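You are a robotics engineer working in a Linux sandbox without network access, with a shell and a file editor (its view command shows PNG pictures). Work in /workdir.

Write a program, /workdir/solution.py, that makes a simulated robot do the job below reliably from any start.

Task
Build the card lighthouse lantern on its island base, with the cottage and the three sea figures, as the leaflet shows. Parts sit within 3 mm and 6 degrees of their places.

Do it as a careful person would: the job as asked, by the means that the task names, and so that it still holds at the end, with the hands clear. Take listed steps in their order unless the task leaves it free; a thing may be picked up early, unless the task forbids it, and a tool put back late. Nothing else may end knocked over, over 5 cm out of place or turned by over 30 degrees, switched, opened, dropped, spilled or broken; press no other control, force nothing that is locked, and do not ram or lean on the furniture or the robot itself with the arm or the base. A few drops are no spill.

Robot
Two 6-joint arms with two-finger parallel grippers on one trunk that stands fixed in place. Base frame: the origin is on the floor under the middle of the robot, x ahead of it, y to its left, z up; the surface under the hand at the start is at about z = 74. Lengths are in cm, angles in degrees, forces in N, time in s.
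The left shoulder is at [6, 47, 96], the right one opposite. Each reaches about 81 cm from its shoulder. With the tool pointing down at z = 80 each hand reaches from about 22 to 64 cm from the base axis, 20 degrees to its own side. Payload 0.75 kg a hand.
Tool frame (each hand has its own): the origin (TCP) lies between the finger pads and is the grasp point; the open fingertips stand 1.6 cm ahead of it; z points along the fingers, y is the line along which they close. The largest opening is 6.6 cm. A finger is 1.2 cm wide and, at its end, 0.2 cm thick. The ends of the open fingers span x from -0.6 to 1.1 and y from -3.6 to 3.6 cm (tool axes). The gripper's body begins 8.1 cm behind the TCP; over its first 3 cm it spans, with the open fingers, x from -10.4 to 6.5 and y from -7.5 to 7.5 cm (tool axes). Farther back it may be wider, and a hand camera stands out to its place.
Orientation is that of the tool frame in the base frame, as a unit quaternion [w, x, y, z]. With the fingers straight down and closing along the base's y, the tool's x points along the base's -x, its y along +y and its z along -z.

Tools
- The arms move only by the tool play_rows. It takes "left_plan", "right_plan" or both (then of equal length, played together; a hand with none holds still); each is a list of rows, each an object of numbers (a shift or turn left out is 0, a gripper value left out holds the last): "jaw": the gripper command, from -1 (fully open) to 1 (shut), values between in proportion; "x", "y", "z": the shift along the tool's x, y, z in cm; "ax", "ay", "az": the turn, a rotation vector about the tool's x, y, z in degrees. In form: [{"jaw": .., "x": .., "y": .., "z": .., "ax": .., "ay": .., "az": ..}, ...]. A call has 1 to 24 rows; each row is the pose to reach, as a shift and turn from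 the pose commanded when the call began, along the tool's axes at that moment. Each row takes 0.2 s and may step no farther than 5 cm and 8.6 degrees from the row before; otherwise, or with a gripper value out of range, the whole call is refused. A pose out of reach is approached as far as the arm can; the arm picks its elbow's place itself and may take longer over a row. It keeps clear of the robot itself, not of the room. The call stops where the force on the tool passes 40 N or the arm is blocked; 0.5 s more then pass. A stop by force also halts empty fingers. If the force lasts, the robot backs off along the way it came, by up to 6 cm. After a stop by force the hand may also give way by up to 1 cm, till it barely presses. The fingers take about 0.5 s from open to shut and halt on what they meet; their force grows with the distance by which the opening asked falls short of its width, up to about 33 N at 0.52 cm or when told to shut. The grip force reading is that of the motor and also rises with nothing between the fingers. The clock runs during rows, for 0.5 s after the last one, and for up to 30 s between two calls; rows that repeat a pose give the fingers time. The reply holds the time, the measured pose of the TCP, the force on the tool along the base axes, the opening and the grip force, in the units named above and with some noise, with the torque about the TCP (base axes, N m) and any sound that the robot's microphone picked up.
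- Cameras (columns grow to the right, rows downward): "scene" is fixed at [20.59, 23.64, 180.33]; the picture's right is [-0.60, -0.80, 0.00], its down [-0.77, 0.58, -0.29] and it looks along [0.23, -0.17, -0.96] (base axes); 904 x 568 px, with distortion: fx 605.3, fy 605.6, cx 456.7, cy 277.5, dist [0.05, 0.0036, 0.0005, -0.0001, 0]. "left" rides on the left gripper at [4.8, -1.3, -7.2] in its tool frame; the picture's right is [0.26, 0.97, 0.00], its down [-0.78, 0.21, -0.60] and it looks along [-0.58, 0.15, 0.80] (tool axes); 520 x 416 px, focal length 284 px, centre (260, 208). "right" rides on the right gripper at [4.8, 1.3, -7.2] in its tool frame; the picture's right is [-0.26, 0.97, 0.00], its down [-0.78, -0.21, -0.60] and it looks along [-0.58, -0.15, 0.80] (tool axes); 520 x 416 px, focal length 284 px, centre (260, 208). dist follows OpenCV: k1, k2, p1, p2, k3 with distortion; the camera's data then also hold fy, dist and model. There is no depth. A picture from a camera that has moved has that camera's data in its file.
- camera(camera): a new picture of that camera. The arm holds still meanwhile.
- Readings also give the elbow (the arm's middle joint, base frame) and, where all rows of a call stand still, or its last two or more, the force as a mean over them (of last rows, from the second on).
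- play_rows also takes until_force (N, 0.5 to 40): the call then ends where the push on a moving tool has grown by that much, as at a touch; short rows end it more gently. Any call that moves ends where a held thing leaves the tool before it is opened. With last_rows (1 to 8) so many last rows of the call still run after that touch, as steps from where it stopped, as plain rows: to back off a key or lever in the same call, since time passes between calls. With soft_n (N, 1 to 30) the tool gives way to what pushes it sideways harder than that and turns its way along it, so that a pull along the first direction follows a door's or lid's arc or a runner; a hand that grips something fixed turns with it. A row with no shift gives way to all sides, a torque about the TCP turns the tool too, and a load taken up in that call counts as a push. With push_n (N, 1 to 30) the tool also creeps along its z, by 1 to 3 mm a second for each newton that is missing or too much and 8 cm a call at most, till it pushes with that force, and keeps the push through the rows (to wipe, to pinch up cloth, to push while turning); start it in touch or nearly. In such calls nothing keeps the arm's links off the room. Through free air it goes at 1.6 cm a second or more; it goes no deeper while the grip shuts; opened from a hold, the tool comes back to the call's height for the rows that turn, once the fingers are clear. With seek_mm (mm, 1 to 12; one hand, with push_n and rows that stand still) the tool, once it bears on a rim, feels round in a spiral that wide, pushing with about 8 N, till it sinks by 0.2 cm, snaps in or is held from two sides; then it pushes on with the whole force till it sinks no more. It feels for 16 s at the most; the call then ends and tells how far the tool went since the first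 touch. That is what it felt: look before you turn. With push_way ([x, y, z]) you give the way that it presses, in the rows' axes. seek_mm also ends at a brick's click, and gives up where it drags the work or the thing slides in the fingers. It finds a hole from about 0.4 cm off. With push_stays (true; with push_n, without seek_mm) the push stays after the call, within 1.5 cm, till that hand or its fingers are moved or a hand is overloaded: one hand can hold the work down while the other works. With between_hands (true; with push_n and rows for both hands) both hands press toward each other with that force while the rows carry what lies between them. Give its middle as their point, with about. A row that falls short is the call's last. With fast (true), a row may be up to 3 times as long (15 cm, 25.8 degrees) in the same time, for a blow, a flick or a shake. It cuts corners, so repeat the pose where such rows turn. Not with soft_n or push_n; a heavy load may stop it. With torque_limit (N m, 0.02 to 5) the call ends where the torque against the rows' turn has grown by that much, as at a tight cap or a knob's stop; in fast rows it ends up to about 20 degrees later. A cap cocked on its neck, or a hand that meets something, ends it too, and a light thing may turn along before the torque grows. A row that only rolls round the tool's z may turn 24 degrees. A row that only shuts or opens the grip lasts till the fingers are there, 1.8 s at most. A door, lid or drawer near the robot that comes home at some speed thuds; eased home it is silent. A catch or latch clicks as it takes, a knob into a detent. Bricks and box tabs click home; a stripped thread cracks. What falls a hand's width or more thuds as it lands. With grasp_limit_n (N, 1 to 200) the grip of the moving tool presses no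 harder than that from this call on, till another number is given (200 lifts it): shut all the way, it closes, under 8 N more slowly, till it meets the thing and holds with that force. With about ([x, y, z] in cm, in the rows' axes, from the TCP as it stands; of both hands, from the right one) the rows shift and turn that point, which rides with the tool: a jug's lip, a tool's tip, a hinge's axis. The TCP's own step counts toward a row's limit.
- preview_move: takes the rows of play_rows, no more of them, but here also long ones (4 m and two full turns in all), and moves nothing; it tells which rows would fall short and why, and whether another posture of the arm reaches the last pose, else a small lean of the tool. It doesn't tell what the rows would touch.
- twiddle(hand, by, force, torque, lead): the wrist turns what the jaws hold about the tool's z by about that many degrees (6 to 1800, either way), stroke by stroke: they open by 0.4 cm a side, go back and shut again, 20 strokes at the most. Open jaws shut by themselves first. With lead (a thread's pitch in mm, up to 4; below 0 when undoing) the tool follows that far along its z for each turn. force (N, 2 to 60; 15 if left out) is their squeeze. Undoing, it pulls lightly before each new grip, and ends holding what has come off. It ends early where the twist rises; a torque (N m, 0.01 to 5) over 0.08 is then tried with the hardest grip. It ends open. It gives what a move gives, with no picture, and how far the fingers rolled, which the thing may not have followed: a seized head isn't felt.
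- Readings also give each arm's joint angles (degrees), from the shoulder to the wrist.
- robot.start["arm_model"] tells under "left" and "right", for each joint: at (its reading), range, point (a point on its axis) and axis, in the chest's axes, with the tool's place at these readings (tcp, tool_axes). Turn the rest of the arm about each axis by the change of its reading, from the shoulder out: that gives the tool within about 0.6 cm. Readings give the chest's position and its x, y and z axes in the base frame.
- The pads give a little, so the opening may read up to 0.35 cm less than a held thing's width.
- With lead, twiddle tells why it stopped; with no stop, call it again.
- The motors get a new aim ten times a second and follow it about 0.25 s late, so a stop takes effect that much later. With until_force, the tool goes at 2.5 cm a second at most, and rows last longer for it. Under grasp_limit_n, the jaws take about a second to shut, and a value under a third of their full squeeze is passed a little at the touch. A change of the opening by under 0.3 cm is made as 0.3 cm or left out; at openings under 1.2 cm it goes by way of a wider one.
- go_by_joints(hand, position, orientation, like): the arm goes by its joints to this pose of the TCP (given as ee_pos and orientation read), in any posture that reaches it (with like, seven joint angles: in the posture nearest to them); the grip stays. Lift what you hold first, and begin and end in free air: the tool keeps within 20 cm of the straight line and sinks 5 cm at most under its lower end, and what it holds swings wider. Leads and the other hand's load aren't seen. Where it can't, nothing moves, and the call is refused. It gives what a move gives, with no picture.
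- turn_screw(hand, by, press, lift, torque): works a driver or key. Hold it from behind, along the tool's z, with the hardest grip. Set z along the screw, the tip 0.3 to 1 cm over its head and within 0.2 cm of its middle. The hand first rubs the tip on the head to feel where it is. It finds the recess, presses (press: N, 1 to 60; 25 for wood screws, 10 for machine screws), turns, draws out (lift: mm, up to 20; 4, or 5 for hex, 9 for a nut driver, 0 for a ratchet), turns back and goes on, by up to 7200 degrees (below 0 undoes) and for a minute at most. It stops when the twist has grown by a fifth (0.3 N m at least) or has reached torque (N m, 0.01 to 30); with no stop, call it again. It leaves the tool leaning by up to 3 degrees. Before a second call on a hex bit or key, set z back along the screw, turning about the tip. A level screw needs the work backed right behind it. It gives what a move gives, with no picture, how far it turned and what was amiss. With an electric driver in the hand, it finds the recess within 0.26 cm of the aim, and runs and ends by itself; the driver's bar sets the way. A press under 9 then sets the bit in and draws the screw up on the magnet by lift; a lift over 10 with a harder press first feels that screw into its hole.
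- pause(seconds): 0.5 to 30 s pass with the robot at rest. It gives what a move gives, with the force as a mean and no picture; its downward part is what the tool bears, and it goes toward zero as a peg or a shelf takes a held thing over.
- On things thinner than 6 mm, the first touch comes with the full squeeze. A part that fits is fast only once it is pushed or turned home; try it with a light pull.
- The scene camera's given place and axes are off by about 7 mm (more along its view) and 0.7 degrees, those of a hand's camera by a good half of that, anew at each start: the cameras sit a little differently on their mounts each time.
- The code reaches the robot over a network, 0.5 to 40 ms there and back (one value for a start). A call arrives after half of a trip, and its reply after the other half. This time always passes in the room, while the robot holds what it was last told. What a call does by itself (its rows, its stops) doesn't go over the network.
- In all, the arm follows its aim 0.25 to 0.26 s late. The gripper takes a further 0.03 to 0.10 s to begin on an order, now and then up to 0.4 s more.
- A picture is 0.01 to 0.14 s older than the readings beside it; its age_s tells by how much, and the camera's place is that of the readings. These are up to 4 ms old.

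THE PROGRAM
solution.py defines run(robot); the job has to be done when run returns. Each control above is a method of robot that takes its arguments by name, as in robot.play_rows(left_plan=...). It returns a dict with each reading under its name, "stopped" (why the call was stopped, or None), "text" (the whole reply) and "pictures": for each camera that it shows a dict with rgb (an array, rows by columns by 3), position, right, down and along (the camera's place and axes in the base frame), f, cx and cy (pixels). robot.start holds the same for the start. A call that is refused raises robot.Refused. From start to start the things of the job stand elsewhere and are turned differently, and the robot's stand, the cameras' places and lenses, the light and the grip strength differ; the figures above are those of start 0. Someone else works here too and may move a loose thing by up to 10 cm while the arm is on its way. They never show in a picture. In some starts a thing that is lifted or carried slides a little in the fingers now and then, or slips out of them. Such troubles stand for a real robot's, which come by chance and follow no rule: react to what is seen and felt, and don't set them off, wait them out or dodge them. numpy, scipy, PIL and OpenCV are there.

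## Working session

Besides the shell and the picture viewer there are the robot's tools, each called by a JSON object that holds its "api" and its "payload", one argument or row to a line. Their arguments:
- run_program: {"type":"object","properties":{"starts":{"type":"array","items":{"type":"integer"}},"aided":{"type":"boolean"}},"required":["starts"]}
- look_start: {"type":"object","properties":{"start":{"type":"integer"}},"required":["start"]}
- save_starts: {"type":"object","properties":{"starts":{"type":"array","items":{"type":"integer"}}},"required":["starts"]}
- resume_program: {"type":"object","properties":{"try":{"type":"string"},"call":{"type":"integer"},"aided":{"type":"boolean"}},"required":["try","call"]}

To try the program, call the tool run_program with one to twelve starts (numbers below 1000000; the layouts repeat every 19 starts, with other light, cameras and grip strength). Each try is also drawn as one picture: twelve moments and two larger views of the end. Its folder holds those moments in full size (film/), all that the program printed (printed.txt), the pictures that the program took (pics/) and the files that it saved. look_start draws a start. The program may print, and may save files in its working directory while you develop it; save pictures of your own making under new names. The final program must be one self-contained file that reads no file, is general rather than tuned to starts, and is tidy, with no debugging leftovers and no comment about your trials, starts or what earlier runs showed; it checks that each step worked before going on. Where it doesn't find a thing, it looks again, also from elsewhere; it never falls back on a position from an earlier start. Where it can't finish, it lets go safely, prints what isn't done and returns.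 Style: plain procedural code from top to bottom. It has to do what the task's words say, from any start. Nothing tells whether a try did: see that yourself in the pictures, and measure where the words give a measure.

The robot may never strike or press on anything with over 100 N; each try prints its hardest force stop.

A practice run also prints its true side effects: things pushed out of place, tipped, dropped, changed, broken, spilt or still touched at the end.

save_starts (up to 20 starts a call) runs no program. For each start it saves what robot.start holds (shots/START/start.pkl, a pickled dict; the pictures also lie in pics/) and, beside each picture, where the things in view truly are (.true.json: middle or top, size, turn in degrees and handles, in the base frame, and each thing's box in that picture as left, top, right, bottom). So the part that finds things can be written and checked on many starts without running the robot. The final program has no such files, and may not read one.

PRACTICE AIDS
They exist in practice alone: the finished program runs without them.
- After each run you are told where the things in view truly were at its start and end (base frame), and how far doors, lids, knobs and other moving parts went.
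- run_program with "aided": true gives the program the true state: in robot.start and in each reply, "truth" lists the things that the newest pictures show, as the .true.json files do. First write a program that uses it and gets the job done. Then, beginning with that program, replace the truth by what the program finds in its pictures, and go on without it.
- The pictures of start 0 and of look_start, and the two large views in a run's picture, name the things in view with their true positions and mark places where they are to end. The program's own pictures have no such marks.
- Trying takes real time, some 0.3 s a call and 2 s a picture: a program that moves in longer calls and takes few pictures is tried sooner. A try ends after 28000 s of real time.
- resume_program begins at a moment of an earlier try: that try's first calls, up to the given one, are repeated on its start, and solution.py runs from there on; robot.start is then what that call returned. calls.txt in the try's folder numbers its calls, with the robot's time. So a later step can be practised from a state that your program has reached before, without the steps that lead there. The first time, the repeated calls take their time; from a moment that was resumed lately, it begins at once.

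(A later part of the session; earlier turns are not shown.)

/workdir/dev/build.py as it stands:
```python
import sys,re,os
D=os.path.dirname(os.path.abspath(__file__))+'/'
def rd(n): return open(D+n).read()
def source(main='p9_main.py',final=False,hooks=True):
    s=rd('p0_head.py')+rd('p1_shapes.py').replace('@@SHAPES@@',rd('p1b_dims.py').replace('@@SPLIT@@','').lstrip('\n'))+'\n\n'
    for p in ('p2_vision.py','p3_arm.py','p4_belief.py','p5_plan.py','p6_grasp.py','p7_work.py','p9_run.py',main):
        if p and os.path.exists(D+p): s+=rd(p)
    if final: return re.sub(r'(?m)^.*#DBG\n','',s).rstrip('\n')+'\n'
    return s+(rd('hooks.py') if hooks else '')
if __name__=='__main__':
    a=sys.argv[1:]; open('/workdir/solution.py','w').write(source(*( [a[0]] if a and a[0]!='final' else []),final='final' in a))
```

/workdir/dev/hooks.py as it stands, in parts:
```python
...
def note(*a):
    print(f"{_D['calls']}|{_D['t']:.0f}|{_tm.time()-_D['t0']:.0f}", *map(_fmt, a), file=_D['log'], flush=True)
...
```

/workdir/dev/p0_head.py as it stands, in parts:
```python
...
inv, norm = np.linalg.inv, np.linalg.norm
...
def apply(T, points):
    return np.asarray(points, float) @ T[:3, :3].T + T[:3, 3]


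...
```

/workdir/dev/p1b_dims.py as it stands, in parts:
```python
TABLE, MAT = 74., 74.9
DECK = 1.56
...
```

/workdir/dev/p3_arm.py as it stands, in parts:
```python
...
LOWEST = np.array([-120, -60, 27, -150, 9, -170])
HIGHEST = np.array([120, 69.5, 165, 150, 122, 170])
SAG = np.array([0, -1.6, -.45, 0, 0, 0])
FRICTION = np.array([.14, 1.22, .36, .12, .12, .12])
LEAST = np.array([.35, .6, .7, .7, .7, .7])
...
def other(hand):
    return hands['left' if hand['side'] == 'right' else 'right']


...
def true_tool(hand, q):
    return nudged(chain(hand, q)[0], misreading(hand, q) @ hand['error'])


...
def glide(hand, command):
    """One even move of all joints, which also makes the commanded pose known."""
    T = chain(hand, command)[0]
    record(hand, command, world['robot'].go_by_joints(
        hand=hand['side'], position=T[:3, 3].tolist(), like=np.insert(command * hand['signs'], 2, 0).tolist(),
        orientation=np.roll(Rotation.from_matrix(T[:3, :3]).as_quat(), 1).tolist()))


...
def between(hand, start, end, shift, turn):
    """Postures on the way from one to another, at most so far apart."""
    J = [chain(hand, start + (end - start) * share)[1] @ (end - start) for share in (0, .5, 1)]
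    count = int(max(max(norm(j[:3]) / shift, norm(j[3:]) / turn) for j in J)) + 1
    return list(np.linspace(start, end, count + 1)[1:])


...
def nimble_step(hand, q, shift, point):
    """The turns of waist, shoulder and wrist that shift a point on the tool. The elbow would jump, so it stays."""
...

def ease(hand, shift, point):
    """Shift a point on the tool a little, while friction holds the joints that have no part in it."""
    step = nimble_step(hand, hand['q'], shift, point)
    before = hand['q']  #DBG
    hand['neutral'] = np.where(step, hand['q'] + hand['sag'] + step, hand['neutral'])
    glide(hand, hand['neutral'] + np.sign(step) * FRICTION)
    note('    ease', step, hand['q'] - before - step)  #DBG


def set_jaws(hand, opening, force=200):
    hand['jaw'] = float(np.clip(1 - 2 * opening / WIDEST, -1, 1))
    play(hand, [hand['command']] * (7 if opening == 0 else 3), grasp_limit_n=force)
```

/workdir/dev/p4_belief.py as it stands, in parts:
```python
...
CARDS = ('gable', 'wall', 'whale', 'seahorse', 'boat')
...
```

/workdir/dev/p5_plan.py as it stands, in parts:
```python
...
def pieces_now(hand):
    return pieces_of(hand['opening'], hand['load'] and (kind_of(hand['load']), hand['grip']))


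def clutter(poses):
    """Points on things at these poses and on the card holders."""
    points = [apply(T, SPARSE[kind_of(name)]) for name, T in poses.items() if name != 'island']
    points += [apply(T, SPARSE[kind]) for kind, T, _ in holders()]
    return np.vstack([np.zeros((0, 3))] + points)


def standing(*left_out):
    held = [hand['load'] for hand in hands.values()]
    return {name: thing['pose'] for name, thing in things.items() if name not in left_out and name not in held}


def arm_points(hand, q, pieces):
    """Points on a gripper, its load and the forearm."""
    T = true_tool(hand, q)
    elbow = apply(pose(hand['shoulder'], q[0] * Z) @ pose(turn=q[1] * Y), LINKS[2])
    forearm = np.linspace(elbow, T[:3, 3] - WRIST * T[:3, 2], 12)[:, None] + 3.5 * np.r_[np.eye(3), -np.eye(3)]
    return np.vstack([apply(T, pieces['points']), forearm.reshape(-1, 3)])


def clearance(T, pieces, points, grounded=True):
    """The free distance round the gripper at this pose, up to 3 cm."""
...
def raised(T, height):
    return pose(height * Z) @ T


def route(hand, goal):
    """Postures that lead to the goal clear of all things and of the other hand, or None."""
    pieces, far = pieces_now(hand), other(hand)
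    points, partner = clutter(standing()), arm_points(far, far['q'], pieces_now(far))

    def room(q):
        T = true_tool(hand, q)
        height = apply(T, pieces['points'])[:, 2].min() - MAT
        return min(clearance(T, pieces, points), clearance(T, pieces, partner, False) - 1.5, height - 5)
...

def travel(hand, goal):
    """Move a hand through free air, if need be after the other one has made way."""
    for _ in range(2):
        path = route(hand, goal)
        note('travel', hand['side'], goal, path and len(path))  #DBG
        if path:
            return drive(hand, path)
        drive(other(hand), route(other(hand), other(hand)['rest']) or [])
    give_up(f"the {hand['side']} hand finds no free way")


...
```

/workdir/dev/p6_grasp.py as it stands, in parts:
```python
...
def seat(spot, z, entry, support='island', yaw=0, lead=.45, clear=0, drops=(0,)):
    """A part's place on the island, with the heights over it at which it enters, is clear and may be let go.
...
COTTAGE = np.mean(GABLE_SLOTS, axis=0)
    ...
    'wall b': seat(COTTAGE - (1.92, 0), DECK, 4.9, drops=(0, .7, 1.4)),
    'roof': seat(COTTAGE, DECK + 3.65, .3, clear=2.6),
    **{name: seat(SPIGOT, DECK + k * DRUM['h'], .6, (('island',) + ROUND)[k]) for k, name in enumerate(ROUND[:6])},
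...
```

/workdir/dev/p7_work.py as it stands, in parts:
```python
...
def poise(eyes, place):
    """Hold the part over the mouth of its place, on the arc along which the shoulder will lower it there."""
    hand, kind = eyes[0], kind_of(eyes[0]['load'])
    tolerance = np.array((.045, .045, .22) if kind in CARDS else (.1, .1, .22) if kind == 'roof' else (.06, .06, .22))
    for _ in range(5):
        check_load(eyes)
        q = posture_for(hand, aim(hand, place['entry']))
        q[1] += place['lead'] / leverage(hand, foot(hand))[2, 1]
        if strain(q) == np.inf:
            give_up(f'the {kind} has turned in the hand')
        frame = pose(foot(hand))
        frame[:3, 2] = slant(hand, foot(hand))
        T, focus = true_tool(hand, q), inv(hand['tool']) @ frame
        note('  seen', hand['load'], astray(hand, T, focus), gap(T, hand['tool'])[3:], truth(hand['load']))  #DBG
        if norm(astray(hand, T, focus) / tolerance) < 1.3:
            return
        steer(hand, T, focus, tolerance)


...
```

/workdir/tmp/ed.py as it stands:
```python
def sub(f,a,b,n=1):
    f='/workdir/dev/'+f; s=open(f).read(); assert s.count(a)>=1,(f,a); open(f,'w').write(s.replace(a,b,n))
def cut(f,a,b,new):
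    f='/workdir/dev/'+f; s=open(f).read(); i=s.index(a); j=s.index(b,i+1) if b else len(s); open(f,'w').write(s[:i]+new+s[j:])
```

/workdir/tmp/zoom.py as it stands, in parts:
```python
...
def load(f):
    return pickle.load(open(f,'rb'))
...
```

```bash
cd /workdir; cat dev/full.py tmp/lg.sh tmp/drift.py tmp/st1.py; ls runs
```

```text
# dev loader: whole program without hooks; restore() a saved state
import os,sys,pickle,json,time,glob
sys.path.insert(0,'/workdir/dev'); sys.path.insert(0,'/workdir/tmp')
import build
from zoom import pack,load
QUIET=[False]
def _fmt(x):
    if isinstance(x,(float,np.floating)): return f'{x:.2f}'
    if isinstance(x,np.ndarray): return '['+' '.join(f'{v:.2f}' for v in x.ravel())+']'
    return str(x)
def note(*a):
    if not QUIET[0]: print(*map(_fmt,a))
def keep(v): pass
def truth(n): return None
exec(compile(build.source(main=None,hooks=False),'sol','exec'))
np.set_printoptions(precision=2,suppress=True,linewidth=170)
def restore(f):
    d=load(f)
    for s,k in((hands,'hands'),(things,'things'),(world,'world')): s.clear(); s.update(d[k])
    for n,t in things.items(): t['shape']=SHAPES[kind_of(n)]
    refresh()
    if 'image' in d:
        h=hands[d['side']]
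        return dict(image=d['image'].astype('f4'),f=d['f'],centre=d['centre'],gain=d['gain'],hand=h,pose=h['tool']@h['mount'],truth=d['truth'])
def upright(im): return np.ascontiguousarray(im[::-1,::-1]) if im.shape[1]/im.shape[0]==1.25 else im
def overlay(view,movers,others,s=1.,box=None,reach=2.5):
    im=cv2.resize(view['image'][:,:,::-1].astype('u1'),None,fx=s,fy=s,interpolation=cv2.INTER_CUBIC)
    pts,n,off,g,w=edge_offsets(view,movers,others,reach,3)
    for p,o,gg in zip(project(view,pts)[0],off,g):
        col=(0,255,0) if gg>.3 and abs(o)<1.2 else (0,0,255)
        cv2.circle(im,tuple(int(v) for v in ((p+.5)*s-.5)*16),int(16*(.6+s/8)),col,-1,cv2.LINE_AA,4)
    if box is not None:
        if box is True:
            px=project(view,pts)[0]; box=(*(px.min(0)-12),*(px.max(0)+12)) if len(px) else (0,0,50,50)
        x0,y0,x1,y1=[max(0,int(v*s)) for v in box]; im=im[y0:y1,x0:x1]
    return np.ascontiguousarray(im[::-1,::-1]) if view['image'].shape[1]==520 else im
def show(view,names,s=1.,box=None):
    B=scenery(view['hand']); return overlay(view,[b for b in B if b['name'] in names],[b for b in B if b['name'] not in names],s,box)
def render(view,bodies):
    h,w=view['image'].shape[:2]; out=[]
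    for y in range(0,h,16):
        out.append(cast(view,np.stack(np.meshgrid(np.arange(w)*1.,np.arange(y,min(h,y+16))*1.),-1),bodies)[1])
    return upright(np.vstack(out)[:,:,::-1].astype('u1'))
def label(im,t): im=np.ascontiguousarray(im); cv2.putText(im,str(t),(3,14),0,.5,(0,255,255),1,cv2.LINE_AA); return im
def raw(f,s=1.):
    return label(cv2.resize(upright(load(f)['image'][:,:,::-1]),None,fx=s,fy=s,interpolation=cv2.INTER_AREA if s<1 else cv2.INTER_CUBIC),os.path.basename(f)[:-3]+' '+load(f)['side'][0])
def folder(a):
    r,_,s=a.partition('_'); return sorted(glob.glob(f'/workdir/runs/{int(r):03d}_start{s or "*"}'))[0]
#!/bin/bash
# lg.sh run_start [pattern-to-start] [exclude] [end pattern]
IFS=_ read r s <<< "$1"
f=$(ls -d /workdir/runs/$(printf %03d $r)_start${s:-*} | head -1)/log.txt
sed -n "/${2:-PLAN}/,/${4:-END}/{p;/${4:-END}/q}" $f | grep -v -E "${3:- sight | PIC |travel|identify|steer}" | cut -c1-170
import sys; sys.path.insert(0,'/workdir/dev')
from full import *
QUIET[0]=True
N={'widest tower drum':'drum1','wide tower drum':'drum2','medium tower drum':'drum3','narrow tower drum':'drum4','narrowest tower drum':'drum5','tower gallery':'gallery','battery tea light':'light','lantern glazing':'glazing','lantern dome':'dome'}
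for d in sorted(glob.glob(f'/workdir/runs/{int(sys.argv[1]):03d}_*')):
    if not os.path.exists(d+'/end.pk'): continue
    restore(d+'/end.pk')
    if not seated('dome'): continue
    B=np.array([apply(inv(things['island']['pose']),middle(n))[:2]-SPIGOT for n in ROUND])
    tr={}
    for f in sorted(glob.glob(d+'/s*.pk'))[-45:]:
        for t in load(f)['truth'] or []: tr[N.get(t['name'],t['name'])]=t
    isl=np.array(tr['island base']['centre'][:2]) if 'island base' in tr else None
    print(d[-12:],isl); print('  bel x',B[:,0],'y',B[:,1])
    if isl is not None:
        Tt=np.array([tr[n]['centre'][:2] for n in ROUND])-isl-SPIGOT; print('  tru x',Tt[:,0],'y',Tt[:,1],[tr[n]['tilt'] for n in ROUND])
import re,glob,sys,numpy as np
np.set_printoptions(precision=2,suppress=True,linewidth=170)
for f in sorted(glob.glob(f'runs/{int(sys.argv[1]):03d}_*/log.txt')):
    L=open(f).read().split('\n'); E=[]; G=[]
    for a,b in zip(L,L[1:]):
        if ' ease ' in a and 'descent' in b:
            v=[np.array(x.split(),float) for x in re.findall(r'\[([^\]]*)\]',a)]; E.append(np.r_[v[0],v[1]])
        if 'grasp miss' in a: G.append(np.array(re.findall(r'\[([^\]]*)\]',a)[0].split(),float))
    E=np.array(E); G=np.array(G); out=[]
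    for j in (0,1,4):
        for s in (-1,1):
            m=E[:,j]*s>.08
            out.append(f'j{j}{"+" if s>0 else "-"} n{m.sum():3d} {np.mean(E[m,6+j]*s):5.2f}±{np.std(E[m,6+j]):.2f}' if m.any() else '-')
    print(f[5:16],' | '.join(out),'grasp rms',np.sqrt((G[:,:3]**2).mean(0)),'max',abs(G[:,:3]).max(0))
002_start0
003_start0
004_start0
005_start14
006_start14
007_start14
008_start14
009_start14
010_start14
011_start14
012_start14
013_start14
014_start14
014_start3
015_start14
016_start14
017_start14
018_start14
018_start3
019_start1
019_start14
019_start3
020_start0
020_start1
020_start14
020_start3
021_start0
021_start2
021_start5
021_start9
022_start2
022_start3
022_start5
022_start9
023_start21
023_start23
023_start24
023_start25
023_start28
023_start29
023_start30
023_start31
023_start32
023_start37
```

```bash
cd /workdir; bash tmp/lg.sh 23_25 "PLAN wall" " sight | PIC |travel|identify|steer|stir" "TROUBLE" | head -120
```

```text
120|412|819 PLAN wall a 0.13 right 10.00 True [51.54 -12.47 76.46]
128|426|828     ease [-0.06 1.32 0.00 0.00 -0.88 0.00] [0.08 -0.08 0.03 -0.17 -0.12 0.34]
128|426|828    descent [-0.01 -0.03 0.06]
129|427|828     ease [-0.05 1.25 0.00 0.00 -0.80 0.00] [0.05 0.11 0.01 -0.01 0.21 -0.00]
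129|427|828    descent [0.01 0.13 -0.07]
130|428|828     ease [-0.08 0.93 0.00 0.00 -1.07 0.00] [0.07 0.06 -0.00 -0.09 0.06 0.08]
130|428|828    descent [-0.01 0.05 -0.03]
130|428|828   grasp miss [-0.01 0.05 -0.03 -0.34 0.26 0.12] ([48.0, -35.4, 76.9], -90.0, 90)
131|430|833   gripped wall a 0.10
136|443|850   watch 2.36 [-11.54 8.94 9.29] 1
141|448|858   seen wall a [0.42 0.23 -1.28] [-0.20 -0.87 0.33] ([51.7, -12.2, 84.7], 90.0, 90)
147|453|866   seen wall a [0.02 0.03 0.08] [-0.03 -0.09 -0.14] ([51.8, -12.2, 83.1], 90.0, 90)
148|455|868     ease [-0.00 0.71 0.00 0.00 0.00 0.00] [-0.04 -0.04 0.49 0.00 -0.34 -0.02]
148|455|868   dipped wall a [0.16 0.18 0.20]
149|455|870     ease [0.08 0.72 0.00 0.00 -0.99 0.00] [-0.08 0.13 -0.08 0.09 0.02 -0.02]
149|455|870   lowered wall a [-0.02 0.04 -0.61]
150|456|872     ease [0.05 0.62 0.00 0.00 -0.42 0.00] [-0.03 -0.10 0.02 0.09 -0.39 -0.08]
150|456|872   lowered wall a [-0.16 -0.10 -0.11]
152|456|879   straddling [-0.01 -0.21 0.54] ([51.9, -12.0, 80.9], 90.0, 90)
153|459|884     ease [-0.16 0.78 0.00 0.00 0.00 0.00] [0.07 -0.12 0.02 -0.11 0.05 0.09]
153|459|884   lowered wall a [0.10 0.04 -1.76]
155|460|889     ease [0.08 0.80 0.00 0.00 -0.62 0.00] [0.09 -0.19 -0.00 -0.11 -0.48 0.03]
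155|460|889   lowered wall a [-0.19 -0.17 -0.98]
157|462|893     ease [-0.08 0.69 0.00 0.00 0.00 0.00] [0.06 -0.15 0.03 0.03 -0.28 0.04]
157|462|893   lowered wall a [-0.12 -0.17 -0.13]
158|462|895     ease [-0.07 0.12 0.00 0.00 0.36 0.00] [0.03 0.04 -0.03 -0.08 -0.37 0.07]
158|462|895   lowered wall a [-0.14 -0.08 0.02]
160|462|898   in wall a [-0.21 -0.02 -0.03] [35.04 50.07 57.67 8.13 64.80 -56.80] ([52.0, -12.1, 78.6], 89.0, 91)
165|469|907   left wall a True [-0.15 -0.00 0.00] [0.18 0.06 0.32] ([51.9, -12.1, 78.5], 90.0, 90)
165|469|908 PLAN wall b 0.01 right 5.00 True [47.70 -12.44 76.46]
172|481|916     ease [-0.09 1.19 0.00 0.00 -1.09 0.00] [0.07 0.19 -0.16 -0.13 0.53 0.01]
172|481|916    descent [0.06 0.14 -0.07]
173|481|917     ease [-0.03 1.00 0.00 0.00 -1.13 0.00] [0.03 0.09 -0.09 -0.03 0.26 -0.00]
173|481|917    descent [0.03 0.07 -0.03]
174|482|917     ease [-0.02 0.93 0.00 0.00 -0.90 0.00] [0.02 0.13 0.01 0.02 0.32 0.01]
174|482|917    descent [0.06 0.16 -0.11]
175|483|918     ease [-0.03 -0.13 0.00 0.00 -0.38 0.00] [-0.05 0.08 0.01 0.23 0.26 -0.20]
175|483|918    descent [0.03 0.13 -0.07]
176|484|918     ease [-0.04 -0.09 0.00 0.00 -0.28 0.00] [0.04 -0.06 -0.02 -0.23 -0.14 0.11]
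176|484|918    descent [-0.00 -0.10 0.06]
176|484|918   grasp miss [-0.00 -0.10 0.06 0.21 -0.51 -0.17] ([48.0, -25.4, 76.9], -90.0, 90)
177|486|923   gripped wall b 0.10
186|502|948   seen wall b [0.36 0.38 -1.35] [0.23 -1.06 -0.10] ([47.9, -12.3, 85.1], 90.0, 90)
191|507|955   seen wall b [0.00 -0.06 -0.05] [-0.19 0.10 -0.19] ([48.0, -12.0, 83.6], 90.0, 89)
192|508|956     ease [-0.00 0.88 0.00 0.00 0.00 0.00] [-0.02 -0.05 0.36 -0.10 -0.35 -0.01]
192|508|956   dipped wall b [0.07 0.09 0.12]
193|509|958     ease [0.03 0.78 0.00 0.00 -0.73 0.00] [0.14 0.13 -0.08 -0.12 0.03 0.19]
193|509|958   lowered wall b [0.06 -0.06 -0.65]
194|510|960     ease [-0.09 0.70 0.00 0.00 -0.47 0.00] [0.09 -0.02 -0.01 0.04 -0.12 0.01]
194|510|960   lowered wall b [0.02 -0.11 -0.03]
195|510|961   straddling [0.04 -0.15 -0.06] ([47.9, -12.0, 81.2], 90.0, 90)
196|511|964     ease [-0.15 0.75 0.00 0.00 -0.34 0.00] [0.15 -0.18 -0.01 -0.04 -0.36 0.02]
196|511|964   lowered wall b [-0.08 -0.23 -0.18]
198|512|968     ease [-0.16 0.84 0.00 0.00 0.00 0.00] [0.16 -0.71 0.01 0.20 -0.10 -0.02]
198|512|968   lowered wall b [-0.08 -0.37 -2.22]
212|523|1005     ease [0.09 0.79 0.00 0.00 -0.56 0.00] [0.26 -0.78 -0.03 -0.43 0.15 0.10]
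212|523|1005   lowered wall b [-0.09 -0.17 -2.23]
224|532|1034   in wall b [-0.09 0.01 -2.23] [39.12 44.22 65.39 3.44 65.37 -51.01] ([48.1, -12.1, 80.5], 89.0, 92)
228|537|1046   left wall b False [0.00 0.00 -0.00] [-0.00 0.00 -0.00] ([48.0, -11.6, 80.4], 90.0, 90)
232|545|1052   left wall b True [-0.05 -0.45 1.86] [0.10 -0.47 -0.38] ([48.0, -11.6, 80.4], 90.0, 90)
236|553|1057   left wall b True [0.04 -0.57 1.95] [0.10 -0.12 0.08] ([48.0, -11.6, 80.4], 90.0, 90)
236|553|1057 TROUBLE the wall is not where it was put
```

```bash
cd /workdir; bash tmp/lg.sh 23_21 "PLAN wall" " sight | PIC |travel|identify|steer" "PLAN drum2" | head -170
```

```text
133|410|788 PLAN wall a 1.39 right 40.00 True [56.64 -7.29 76.47]
140|420|795     ease [0.37 0.97 0.00 0.00 -1.22 0.00] [-0.09 0.03 -0.10 0.20 -0.07 -0.22]
140|420|795    descent [-0.01 0.12 0.06]
141|421|796     ease [0.19 1.04 0.00 0.00 -0.66 0.00] [-0.02 -0.07 -0.02 -0.01 -0.28 -0.01]
141|421|796    descent [-0.02 0.12 0.06]
142|422|796     ease [0.20 0.93 0.00 0.00 -0.61 0.00] [0.09 -0.14 -0.00 0.00 -0.37 0.09]
142|422|796    descent [0.07 0.13 0.05]
143|423|797     ease [-0.08 0.13 0.00 0.00 0.33 0.00] [0.07 -0.06 0.07 -0.02 -0.39 0.01]
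143|423|797    descent [-0.01 0.08 -0.02]
144|424|797     ease [-0.04 0.00 0.00 0.00 0.27 0.00] [-0.01 -0.01 -0.02 -0.19 -0.18 0.10]
144|424|797    descent [-0.08 0.05 0.02]
144|424|797   grasp miss [-0.08 0.05 0.02 -0.06 -0.40 0.20] ([53.0, -30.4, 76.9], -90.0, 90)
145|426|802   gripped wall a 0.10
148|432|812   watch 1.95 [-13.95 5.62 9.90] 1
153|437|820   seen wall a [0.41 0.23 -1.31] [0.42 -0.71 0.04] ([56.7, -7.2, 85.1], -90.0, 90)
157|440|825   seen wall a [-0.00 -0.01 0.12] [-0.02 -0.15 -0.13] ([56.8, -7.2, 83.7], -90.0, 90)
158|442|826     ease [-0.00 0.61 0.00 0.00 0.00 0.00] [-0.00 -0.15 0.27 -0.09 -0.62 0.01]
158|442|826   dipped wall a [-0.11 0.05 -0.03]
159|443|828     ease [0.13 0.74 0.00 0.00 -0.38 0.00] [-0.02 0.03 0.06 0.06 0.11 -0.05]
159|443|828   lowered wall a [0.07 0.03 -0.75]
160|443|830     ease [0.08 0.71 0.00 0.00 -0.75 0.00] [0.01 0.08 -0.12 -0.15 0.14 0.13]
160|443|830   lowered wall a [0.03 0.04 0.05]
162|443|835   straddling [0.01 0.05 0.04] ([56.8, -7.2, 81.4], -91.0, 90)
163|445|840     ease [0.10 0.58 0.00 0.00 -0.56 0.00] [0.00 -0.03 -0.01 0.07 -0.23 -0.20]
163|445|840   lowered wall a [-0.10 -0.05 -0.07]
164|446|842     ease [0.00 0.44 0.00 0.00 0.00 0.00] [0.00 -0.06 -0.02 0.12 0.01 -0.21]
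164|446|842   lowered wall a [-0.00 -0.03 -0.60]
165|447|845     ease [0.03 0.56 0.00 0.00 -0.42 0.00] [0.00 0.21 -0.16 -0.34 0.23 0.59]
165|447|845   lowered wall a [0.09 0.10 0.20]
167|447|848   in wall a [0.06 0.11 0.20] [29.89 57.93 49.43 38.19 54.72 -73.80] ([56.7, -7.2, 79.7], -91.0, 89)
172|453|857   left wall a True [0.17 -0.06 -0.00] [0.03 -1.47 0.24] ([56.9, -7.2, 78.5], -90.0, 92)
172|453|857 PLAN wall b 0.61 right 25.00 True [52.80 -7.24 76.47]
179|461|863     ease [0.06 1.03 0.00 0.00 -0.84 0.00] [-0.08 -0.01 0.07 0.27 0.13 -0.21]
179|461|863    descent [-0.01 -0.06 0.01]
180|462|864     ease [0.11 0.99 0.00 0.00 -0.97 0.00] [-0.09 0.02 0.03 0.15 -0.19 0.02]
180|462|864    descent [-0.05 0.07 0.01]
181|462|864     ease [0.16 0.85 0.00 0.00 -0.60 0.00] [-0.18 -0.00 -0.05 0.17 0.10 -0.21]
181|462|864    descent [-0.06 0.07 0.09]
182|463|865     ease [0.12 0.05 0.00 0.00 0.00 0.00] [-0.10 -0.04 0.07 0.01 -0.12 -0.00]
182|463|865    descent [-0.08 0.06 0.04]
182|463|865   grasp miss [-0.08 0.06 0.04 -0.08 0.37 -0.11] ([53.0, -20.4, 76.9], -90.0, 90)
183|466|870   gripped wall b 0.10
186|471|882   watch 2.00 [-14.93 1.82 9.90] 3
191|474|888   seen wall b [0.49 0.33 -1.61] [0.89 -0.89 0.26] ([52.8, -7.2, 85.4], -90.0, 90)
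197|479|895   seen wall b [-0.03 -0.06 0.05] [0.02 -0.21 -0.07] ([53.0, -7.1, 83.7], -90.0, 90)
201|481|900   seen wall b [-0.00 0.00 0.00] [-0.05 -0.11 -0.17] ([53.1, -7.1, 83.8], -90.0, 91)
202|483|901     ease [-0.00 0.74 0.00 0.00 0.00 0.00] [-0.05 -0.03 0.35 -0.01 -0.45 -0.21]
202|483|901   dipped wall b [-0.00 0.11 0.13]
203|484|903     ease [0.13 0.72 0.00 0.00 -0.64 0.00] [-0.08 0.03 0.00 -0.01 0.02 0.11]
203|484|903   lowered wall b [-0.03 0.09 -0.68]
204|484|906     ease [0.12 0.68 0.00 0.00 -0.55 0.00] [-0.03 -0.01 -0.01 0.11 -0.25 0.10]
204|484|906   lowered wall b [-0.09 -0.05 -0.05]
206|484|909   straddling [-0.11 -0.03 -0.03] ([53.1, -7.1, 81.5], -90.0, 90)
207|486|913     ease [0.03 0.62 0.00 0.00 0.00 0.00] [0.06 -0.13 -0.03 -0.17 -0.23 -0.08]
207|486|913   lowered wall b [-0.06 -0.02 -0.18]
208|487|916     stir 0 [-0.16 -0.15 -2.28]
209|488|918     ease [-0.03 0.71 0.00 0.00 0.00 0.00] [-0.04 -0.09 0.20 0.28 -0.40 -0.31]
209|488|918   lowered wall b [-0.08 -0.08 -1.55]
210|489|921     ease [0.00 0.74 0.00 0.00 -0.31 0.00] [0.00 0.12 -0.16 -0.35 0.15 0.43]
210|489|921   lowered wall b [-0.02 0.11 -0.70]
211|489|923     ease [0.14 0.70 0.00 0.00 -0.72 0.00] [0.04 -0.38 -0.05 0.08 -0.06 -0.07]
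211|489|923   lowered wall b [-0.11 -0.14 -0.44]
212|490|926     stir 0 [-0.11 -0.13 0.03]
214|490|930   in wall b [-0.07 -0.13 -0.02] [35.65 54.66 53.38 22.43 55.49 -61.29] ([53.1, -7.0, 78.5], -90.0, 89)
219|497|941   left wall b True [-0.02 0.08 0.01] [-0.28 -0.62 -0.09] ([53.0, -7.0, 78.5], -90.0, 91)
219|497|941 PLAN roof 0.64 right 35.00 True [54.72 -7.26 80.12]
229|513|953     ease [-0.16 0.88 0.00 0.00 -0.71 0.00] [-0.08 -0.09 0.10 0.10 -0.10 -0.21]
229|513|953    descent [0.04 0.04 -0.01]
230|514|954     ease [-0.06 0.96 0.00 0.00 -0.84 0.00] [-0.08 0.21 -0.18 0.19 0.25 -0.21]
230|514|954    descent [-0.02 0.10 -0.12]
231|514|954     ease [-0.05 0.70 0.00 0.00 -0.85 0.00] [0.01 0.10 -0.03 -0.20 0.06 0.12]
231|514|954    descent [0.03 0.02 -0.05]
231|514|954   grasp miss [0.03 0.02 -0.05 0.10 0.16 -0.05] ([32.5, -1.4, 77.4], 164.0, 0)
232|520|962   gripped roof 1.34
236|530|973   watch 1.56 [-8.42 6.35 7.70] 1
241|535|980   seen roof [0.71 0.91 -3.76] [1.22 0.07 -0.12] ([54.9, -7.5, 87.1], -90.0, 1)
249|541|993   seen roof [0.04 0.69 0.05] [10.57 -0.80 -0.36] ([55.0, -7.3, 83.3], -90.0, 11)
253|544|1007   seen roof [-0.08 0.51 -0.12] [6.82 1.07 -0.34] ([55.1, -7.3, 83.5], -90.0, 7)
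259|549|1019   seen roof [0.01 0.03 0.10] [0.24 0.03 0.00] ([55.0, -7.2, 83.3], -90.0, 1)
260|551|1020     ease [0.00 0.61 0.00 0.00 0.00 0.00] [-0.01 -0.01 0.17 0.40 -0.14 -0.60]
260|551|1020   dipped roof [0.05 0.01 -0.00]
262|551|1023   in roof [0.03 0.01 -0.03] [26.27 49.09 68.48 61.71 50.35 -97.19] ([54.9, -7.2, 82.7], -90.0, 1)
267|557|1030   left roof True [-0.01 0.03 -0.04] [-0.76 0.09 0.50] ([54.9, -7.2, 82.6], -89.0, 0)
267|557|1031 PLAN drum1 0.26 left 30.00 True [54.70 4.16 76.46]
274|565|1037     ease [0.11 1.01 0.00 0.00 -0.99 0.00] [-0.02 -0.09 -0.00 -0.10 -0.12 0.10]
274|565|1037    descent [0.05 0.08 0.09]
275|565|1037     ease [0.16 1.01 0.00 0.00 -0.83 0.00] [-0.12 -0.05 0.02 0.50 -0.05 -0.51]
275|565|1037    descent [0.07 0.05 0.07]
276|566|1037     ease [0.12 0.91 0.00 0.00 -0.76 0.00] [-0.06 -0.05 -0.01 -0.39 0.23 0.51]
276|566|1037    descent [-0.11 0.04 0.07]
276|566|1037   grasp miss [-0.11 0.04 0.07 0.37 -0.16 0.14] ([59.8, 18.0, 76.5], -90.0, 0)
277|569|1042   gripped drum1 5.58
280|575|1051   watch 1.69 [-5.58 -14.10 9.50] 3
285|578|1058   seen drum1 [0.49 -0.35 -1.56] [-1.04 -0.47 1.98] ([54.6, 4.2, 80.6], -138.0, 0)
291|583|1063   seen drum1 [-0.02 -0.03 -0.00] [-0.27 -0.51 0.22] ([54.8, 4.2, 79.1], -136.0, 0)
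292|584|1065     ease [-0.00 0.71 0.00 0.00 0.00 0.00] [-0.04 0.01 0.19 -0.17 -0.41 -0.09]
292|584|1065   dipped drum1 [0.08 -0.01 0.06]
293|585|1068     ease [0.04 0.23 0.00 0.00 -0.39 0.00] [-0.03 -0.01 -0.02 -0.02 0.09 0.11]
293|585|1068   lowered drum1 [0.04 0.02 -0.01]
295|585|1070   in drum1 [0.02 -0.00 -0.04] [-40.74 53.09 61.06 -1.83 37.78 5.50] ([54.7, 4.3, 78.1], -136.0, 0)
300|592|1080   left drum1 True [-0.02 0.01 0.04] [0.15 -0.31 -0.09] ([54.7, 4.3, 78.1], -136.0, 0)
300|592|1081 PLAN drum2 0.24 left 30.00 True [54.70 4.18 79.06]
```

```bash
cd /workdir; export OMP_NUM_THREADS=1; python tmp/st1.py 23; cat > tmp/st2.py <<'E'
import re,glob,sys,numpy as np
np.set_printoptions(precision=2,suppress=True,linewidth=170)
P=[]
for f in sorted(glob.glob(f'runs/{int(sys.argv[1]):03d}_*/log.txt')):
    L=open(f).read().split('\n'); prev=None
    for a,b in zip(L,L[1:]):
        if ' ease ' in a and 'descent' in b:
            v=[np.array(x.split(),float) for x in re.findall(r'\[([^\]]*)\]',a)]; cur=np.r_[v[0],v[1]]
            if prev is not None: P.append(np.r_[prev,cur])
            prev=cur
        elif 'descent' not in a: prev=None
P=np.array(P)
for j in (0,1,4):
    for name,m in (('same dir',(P[:,j]*P[:,12+j]>0)),('reverse',(P[:,j]*P[:,12+j]<0))):
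        for lo,hi in ((.02,.1),(.1,.25),(.25,.5),(.5,3)):
            k=m&(abs(P[:,12+j])>=lo)&(abs(P[:,12+j])<hi)
            if k.sum()>8:
                s=np.sign(P[k,12+j]); A=np.c_[s,P[k,6+j]]; c=np.linalg.lstsq(A,P[k,18+j],rcond=None)[0]
                print(j,name,lo,hi,k.sum(),'mean*s %.2f'%np.mean(P[k,18+j]*s),'sd %.2f'%P[k,18+j].std(),'coef',c,'res %.2f'%(P[k,18+j]-A@c).std())
E
python tmp/st2.py 23
```

```text
023_start21 j0- n  8  0.00±0.05 | j0+ n 35 -0.08±0.05 | j1- n  3 -0.07±0.08 | j1+ n 61  0.00±0.12 | j4- n 52  0.05±0.22 | j4+ n 10 -0.20±0.15 grasp rms [0.06 0.07 0.06] max [0.11 0.17 0.12]
023_start23 j0- n 10 -0.05±0.06 | j0+ n 19 -0.11±0.07 | j1- n  6 -0.07±0.20 | j1+ n 63 -0.01±0.13 | j4- n 56  0.07±0.21 | j4+ n  4 -0.36±0.11 grasp rms [0.05 0.08 0.09] max [0.15 0.18 0.22]
023_start24 j0- n  9 -0.06±0.04 | j0+ n 30 -0.06±0.07 | j1- n  3 -0.08±0.04 | j1+ n 54  0.02±0.13 | j4- n 53 -0.01±0.23 | j4+ n  5 -0.39±0.07 grasp rms [0.05 0.07 0.05] max [0.13 0.12 0.12]
023_start25 j0- n  4 -0.05±0.05 | - | j1- n  2 -0.01±0.07 | j1+ n 19  0.02±0.11 | j4- n 20  0.01±0.29 | - grasp rms [0.03 0.06 0.05] max [0.08 0.1  0.09]
023_start28 j0- n  6 -0.10±0.11 | j0+ n 36 -0.09±0.09 | j1- n  9 -0.11±0.14 | j1+ n 63  0.02±0.12 | j4- n 59  0.07±0.21 | j4+ n  7 -0.31±0.18 grasp rms [0.08 0.06 0.07] max [0.19 0.15 0.15]
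023_start29 j0- n  4 -0.10±0.06 | j0+ n 36 -0.04±0.06 | j1- n  3  0.19±0.24 | j1+ n 55  0.00±0.11 | j4- n 54  0.07±0.26 | j4+ n  4 -0.32±0.05 grasp rms [0.08 0.06 0.04] max [0.18 0.11 0.08]
023_start30 j0- n 12 -0.02±0.10 | j0+ n 25 -0.10±0.08 | j1- n  3  0.07±0.16 | j1+ n 58  0.03±0.11 | j4- n 55 -0.01±0.21 | j4+ n  4 -0.29±0.13 grasp rms [0.08 0.05 0.07] max [0.19 0.16 0.16]
023_start31 j0- n  6  0.01±0.07 | j0+ n 36 -0.08±0.07 | j1- n 13 -0.18±0.08 | j1+ n 53  0.01±0.12 | j4- n 55  0.07±0.22 | j4+ n  3 -0.15±0.11 grasp rms [0.13 0.05 0.1 ] max [0.28 0.18 0.21]
023_start32 j0- n  4  0.06±0.09 | j0+ n 21 -0.04±0.06 | j1- n 10 -0.24±0.07 | j1+ n 51  0.02±0.14 | j4- n 48  0.02±0.20 | j4+ n  5 -0.34±0.22 grasp rms [0.09 0.09 0.12] max [0.18 0.21 0.22]
023_start37 j0- n  7  0.02±0.09 | j0+ n 29 -0.11±0.08 | j1- n  5 -0.10±0.13 | j1+ n 60 -0.01±0.12 | j4- n 51  0.09±0.22 | j4+ n  9 -0.34±0.04 grasp rms [0.09 0.06 0.05] max [0.14 0.11 0.09]
0 same dir 0.02 0.1 144 mean*s -0.02 sd 0.05 coef [-0.01  0.32] res 0.04
0 same dir 0.1 0.25 156 mean*s -0.07 sd 0.08 coef [-0.03  0.45] res 0.06
0 same dir 0.25 0.5 30 mean*s -0.11 sd 0.13 coef [-0.07  0.4 ] res 0.10
0 reverse 0.02 0.1 36 mean*s -0.03 sd 0.05 coef [-0.02  0.32] res 0.04
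0 reverse 0.1 0.25 11 mean*s -0.07 sd 0.11 coef [0.   0.82] res 0.07
1 same dir 0.02 0.1 27 mean*s 0.04 sd 0.11 coef [0.1  0.94] res 0.10
1 same dir 0.1 0.25 48 mean*s -0.05 sd 0.13 coef [0.15 1.33] res 0.10
1 same dir 0.5 3 323 mean*s 0.01 sd 0.13 coef [0.01 0.43] res 0.11
1 reverse 0.02 0.1 11 mean*s -0.00 sd 0.14 coef [0.   0.11] res 0.14
1 reverse 0.1 0.25 33 mean*s -0.05 sd 0.16 coef [0.04 0.61] res 0.16
1 reverse 0.25 0.5 10 mean*s -0.20 sd 0.22 coef [-0.09  0.36] res 0.19
4 same dir 0.25 0.5 68 mean*s 0.05 sd 0.24 coef [0.05 0.61] res 0.21
4 same dir 0.5 3 289 mean*s 0.03 sd 0.22 coef [0.03 0.31] res 0.21
4 reverse 0.25 0.5 25 mean*s -0.35 sd 0.13 coef [-0.16  0.47] res 0.12
```

```bash
cd /workdir; cp -r dev tmp/dev_023; cd dev; PYTHONPATH=../tmp python - <<'E'
from ed import *
# A route
cut('p5_plan.py','def route(hand, goal):','def travel(hand, goal):','''def detours(start, goal):
    """Ways between two postures: straight, over and round what lies between, and then by chance."""
    up, back = np.array([0, -1, .25, 0, .75, 0]), np.array([0, -1, 1.2, 0, -.2, 0])
    yield [goal]
    for rise, retreat in ((4, 0), (0, 8), (9, 0), (6, 10), (16, 0), (0, 22), (14, 14), (25, 10)):
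        yield [q + rise * up + retreat * back for q in (start, goal)] + [goal]
    rng = np.random.default_rng(0)
    for _ in range(80):
        yield [q + rng.uniform(0, 20) * up + rng.uniform(0, 25) * back + rng.normal(0, 6, 6) for q in (start, goal)] + [goal]


def route(hand, goal):
    """Postures that lead to the goal clear of all things, of the other hand and of the bench, or None."""
    start, pieces, far = hand['q'], pieces_now(hand), other(hand)
    points, partner = clutter(standing()), arm_points(far, far['q'], pieces_now(far))

    def room(T):
        height = apply(T, pieces['points'])[:, 2].min() - MAT
        return np.array([clearance(T, pieces, points), clearance(T, pieces, partner, False) - .5, height - 4])

    def free(q, margin):
        T = true_tool(hand, q)
        near_ends = [np.minimum(spare, margin) - .25 + margin / 9 * norm(T[:3, 3] - end[:3, 3]) for end, spare in ends]
        return (room(T) >= np.minimum(np.minimum(*near_ends), margin)).all()

    if min(clearance(raised(true_tool(hand, goal), -depth), pieces, partner, False) for depth in (0, 5)) < 2:
        return None
    ends = [(T, room(T)) for T in (true_tool(hand, start), true_tool(hand, goal))]
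    for margin in (2.3, 1.3):
        for path in detours(start, goal):
            path = [np.clip(q, LOWEST, HIGHEST) for q in path[:-1]] + [goal]
            if all(free(q, margin) for a, b in zip([start] + path, path) for q in between(hand, a, b, 1.5, 5)):
                return path
    return None


''')
# B roof
sub('p6_grasp.py',"'roof': seat(COTTAGE, DECK + 3.65, .3, clear=2.6)","'roof': seat(COTTAGE, DECK + 3.65, 1, clear=2.6)")
sub('p7_work.py',"(.045, .045, .22) if kind in CARDS else (.1, .1, .22) if kind == 'roof' else (.06, .06, .22)","(.045, .045, .22) if kind in CARDS else (.06, .06, .22)")
# C ease
cut('p3_arm.py','def ease(hand','def set_jaws','''def ease(hand, shift, point):
    """Shift a point on the tool a little, while friction holds the joints that have no part in it.

    Waist and wrist are asked for half of what they fell short by the last time on top of their step.
    """
    step, rest = nimble_step(hand, hand['q'], shift, point), hand['q'] + hand['sag']
    before = hand['q']  #DBG
    owed = np.clip((hand['neutral'] - rest) / 2, -.3, .3) * (1, 0, 0, 0, 1, 0)
    hand['neutral'] = np.where(step, rest + owed + step, hand['neutral'])
    glide(hand, hand['neutral'] + np.sign(step) * FRICTION)
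    note('    ease', step, hand['q'] - before - step)  #DBG


''')
sub('p3_arm.py','FRICTION = np.array([.14, 1.22','FRICTION = np.array([.17, 1.22')
sub('p1b_dims.py','h=2.585','h=2.6')
E
cd ..; grep -h "gripped roof" runs/02[0-3]*/log.txt | awk '{print $4}' | tr '\n' ' '; echo; grep -h -A0 "PLAN roof" runs/023*/log.txt; grep -h "left \(drum\|gallery\|light\|glazing\|dome\)" runs/023*/log.txt | sed 's/[][]//g' | awk '$4=="True"{n[$3]++; x[$3]+=$5; y[$3]+=$6; z[$3]+=$7; a[$3]+=$8; b[$3]+=$9} END{for(k in n) print k, n[k], x[k]/n[k], y[k]/n[k], z[k]/n[k], a[k]/n[k], b[k]/n[k]}' | sort; OMP_NUM_THREADS=1 python tmp/drift.py 23
```

```text
1.57 1.58 1.58 1.59 1.57 1.56 1.57 1.34 1.59 1.33 1.57 1.57 1.56 1.57 1.57 1.35 1.35 1.59 1.56 1.57 
219|497|941 PLAN roof 0.64 right 35.00 True [54.72 -7.26 80.12]
--
229|346|610 PLAN roof 0.18 right 5.00 True [50.23 -12.04 80.11]
--
235|352|629 PLAN roof 0.18 right 5.00 True [50.23 -12.04 80.11]
--
279|410|711 PLAN roof 0.24 right 5.00 True [50.23 -12.04 80.11]
--
196|286|545 PLAN roof 0.40 right 30.00 True [54.78 -7.27 80.12]
--
320|629|1210 PLAN roof 0.14 right 5.00 True [49.62 -12.45 80.11]
--
364|691|1268 PLAN roof 0.31 right 30.00 True [49.62 -12.45 80.11]
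--
231|316|586 PLAN roof 0.44 right 30.00 True [55.15 -6.75 80.11]
--
297|396|711 PLAN roof 0.51 right 30.00 True [55.15 -6.75 80.11]
--
172|251|503 PLAN roof 0.48 right 30.00 True [55.26 -6.73 80.11]
--
199|291|585 PLAN roof 0.35 right 30.00 True [49.04 -2.75 80.11]
--
270|375|719 PLAN roof 0.41 right 30.00 True [49.04 -2.75 80.11]
--
209|337|609 PLAN roof 0.25 right 20.00 True [55.18 -16.98 80.12]
--
194|281|556 PLAN roof 0.65 right 30.00 True [54.97 -6.98 80.12]
--
233|334|636 PLAN roof 0.26 right 25.00 True [49.90 -6.49 80.11]
dome 8 -0.0125 0.03125 0.0125 -0.09875 0.0025
drum1 9 -0.00333333 -0.00222222 0.03 0.0922222 -0.154444
drum2 9 0.0277778 -0.00111111 0.0422222 -0.00888889 -0.185556
drum3 10 0.004 0.002 0.086 -0.379 0.25
drum4 8 0.01125 0.02375 0.03625 -0.0575 -0.17
drum5 8 -0.0125 -0.0075 0.05 -0.00625 -0.1175
gallery 8 -0.01 -0.00875 0.03375 -0.08125 -0.05375
glazing 11 -0.00636364 0.0154545 0.203636 -3.36 0.303636
light 9 -0.02 -0.00555556 0.0522222 -0.2 0.245556
/023_start21 None
  bel x [-0.04 -0.1  -0.14 -0.17 -0.12 -0.11 -0.1  -0.14 -0.14] y [0.01 0.02 0.05 0.04 0.05 0.03 0.01 0.03 0.  ]
/023_start23 None
  bel x [-0.05 -0.06 -0.05 -0.05 -0.04 -0.02 -0.05 -0.09 -0.13] y [0.01 0.02 0.01 0.01 0.   0.08 0.12 0.04 0.05]
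/023_start24 None
  bel x [-0.01 -0.07 -0.06 -0.1  -0.09 -0.03  0.02 -0.03 -0.03] y [-0.02 -0.    0.   -0.01  0.01 -0.01 -0.    0.03  0.02]
/023_start28 None
  bel x [-0.05 -0.06 -0.04 -0.06 -0.08 -0.11 -0.13 -0.11 -0.11] y [0.02 0.03 0.06 0.09 0.13 0.17 0.2  0.17 0.12]
/023_start29 None
  bel x [-0.01  0.03  0.1   0.12  0.1   0.07  0.04  0.05  0.03] y [ 0.   -0.02 -0.03 -0.05 -0.03 -0.04 -0.08 -0.1  -0.12]
/023_start30 None
  bel x [-0.03 -0.07 -0.11 -0.17 -0.2  -0.22 -0.22 -0.27 -0.29] y [-0.02 -0.05 -0.04  0.    0.02  0.06  0.11  0.09  0.04]
/023_start31 [ 52.6 -12.1]
  bel x [-0.04 -0.05 -0.07 -0.06 -0.1  -0.1  -0.12 -0.13 -0.11] y [-0.01 -0.03 -0.06 -0.1  -0.05 -0.04 -0.04 -0.11 -0.13]
  tru x [-0.   0.1  0.1  0.2  0.2  0.2  0.3  0.3  0.3] y [-0.02  0.08 -0.02 -0.02 -0.02 -0.02 -0.02 -0.02 -0.02] [0, 0, 0, 0, 0, 0, 0, 0, 0]
/023_start37 None
  bel x [ 0.03 -0.05  0.06  0.1   0.06  0.04  0.04  0.03  0.03] y [-0.02  0.02 -0.05 -0.05  0.    0.03  0.06  0.08  0.17]
```

```bash
cd /workdir; cat runs/023_start21/printed.txt | head -30; ls runs/023_start21 | grep -v '^s[0-9]' ; python - <<'E'
import json
d=json.load(open('/workdir/shots/0/pics/000_scene.true.json'))
print(type(d)); 
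for t in (d if isinstance(d,list) else d.get('things',d)): print(t)
E
```

```text
Setback: the glazing is not where it was put
The lighthouse, the cottage and the figures are in place.
calls.txt
end.pk
film
film.png
log.txt
pics
printed.txt
solution.py
<class 'dict'>
{'name': 'widest tower drum', 'centre': [59.7, 20.5, 76.5], 'size': [6.0, 6.0, 3.2], 'yaw': 91.0, 'tilt': 0, 'foot_top_z': [74.9, 78.1], 'box': [316, 251, 351, 287]}
{'name': 'wide tower drum', 'centre': [41.6, 32.8, 76.5], 'size': [5.6, 5.6, 3.2], 'yaw': -122.0, 'tilt': 0, 'foot_top_z': [74.9, 78.1], 'box': [315, 376, 351, 410]}
{'name': 'medium tower drum', 'centre': [66.2, 30.6, 76.1], 'size': [5.2, 5.2, 3.2], 'yaw': 91.0, 'tilt': 11, 'foot_top_z': [74.0, 78.2], 'box': [250, 260, 283, 291]}
{'name': 'narrow tower drum', 'centre': [33.2, 15.8, 76.5], 'size': [4.8, 4.8, 3.2], 'yaw': 128.0, 'tilt': 0, 'foot_top_z': [74.9, 78.1]}
{'name': 'narrowest tower drum', 'centre': [63.6, 42.6, 75.6], 'size': [4.4, 4.4, 3.2], 'yaw': 69.0, 'tilt': 0, 'foot_top_z': [74.0, 77.2], 'box': [201, 313, 231, 341]}
{'name': 'tower gallery', 'centre': [30.5, 30.7, 75.5], 'size': [5.6, 5.6, 2.0], 'yaw': 175.0, 'tilt': 15, 'foot_top_z': [73.8, 77.3], 'box': [364, 422, 396, 458]}
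{'name': 'battery tea light', 'centre': [59.0, 35.7, 76.4], 'size': [2.4, 2.4, 3.1], 'yaw': -156.0, 'tilt': 0, 'foot_top_z': [74.9, 78.0], 'box': [254, 315, 272, 331]}
{'name': 'lantern glazing', 'centre': [35.8, 42.7, 76.0], 'size': [4.0, 4.0, 4.0], 'yaw': -170.0, 'tilt': 0, 'foot_top_z': [74.0, 78.0], 'box': [286, 446, 316, 472]}
{'name': 'lantern dome', 'centre': [46.8, 21.0, 76.8], 'size': [4.6, 4.6, 3.8], 'yaw': -16.0, 'tilt': 0, 'foot_top_z': [74.9, 78.7], 'box': [359, 314, 386, 341]}
{'name': 'cottage gable', 'centre': [60.5, -16.0, 78.5], 'size': [5.6, 7.2, 0.2], 'yaw': -90.0, 'tilt': 90, 'foot_top_z': [74.9, 82.1], 'box': [479, 137, 504, 164]}
{'name': 'cottage gable', 'centre': [60.5, -25.5, 78.5], 'size': [5.6, 7.2, 0.2], 'yaw': -90.0, 'tilt': 90, 'foot_top_z': [74.9, 82.1], 'box': [518, 109, 544, 137]}
{'name': 'cottage wall', 'centre': [53.0, -15.4, 76.9], 'size': [7.2, 4.0, 0.2], 'yaw': -90.0, 'tilt': 90, 'foot_top_z': [74.9, 78.9], 'box': [497, 168, 530, 198]}
{'name': 'cottage wall', 'centre': [53.0, -25.4, 76.9], 'size': [7.2, 4.0, 0.2], 'yaw': -90.0, 'tilt': 90, 'foot_top_z': [74.9, 78.9], 'box': [539, 142, 570, 168]}
{'name': 'cottage roof', 'centre': [39.2, -4.4, 77.4], 'size': [8.4, 6.6, 5.0], 'yaw': 32.0, 'tilt': 0, 'foot_top_z': [74.9, 79.9], 'box': [496, 256, 540, 302]}
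{'name': 'whale figure', 'centre': [45.0, -16.2, 77.2], 'size': [5.6, 4.6, 0.2], 'yaw': -90.0, 'tilt': 90, 'foot_top_z': [74.9, 79.5], 'box': [532, 199, 557, 221]}
{'name': 'seahorse figure', 'centre': [45.0, -25.5, 78.1], 'size': [3.2, 6.4, 0.2], 'yaw': -90.0, 'tilt': 90, 'foot_top_z': [74.9, 81.3], 'box': [576, 173, 589, 188]}
```

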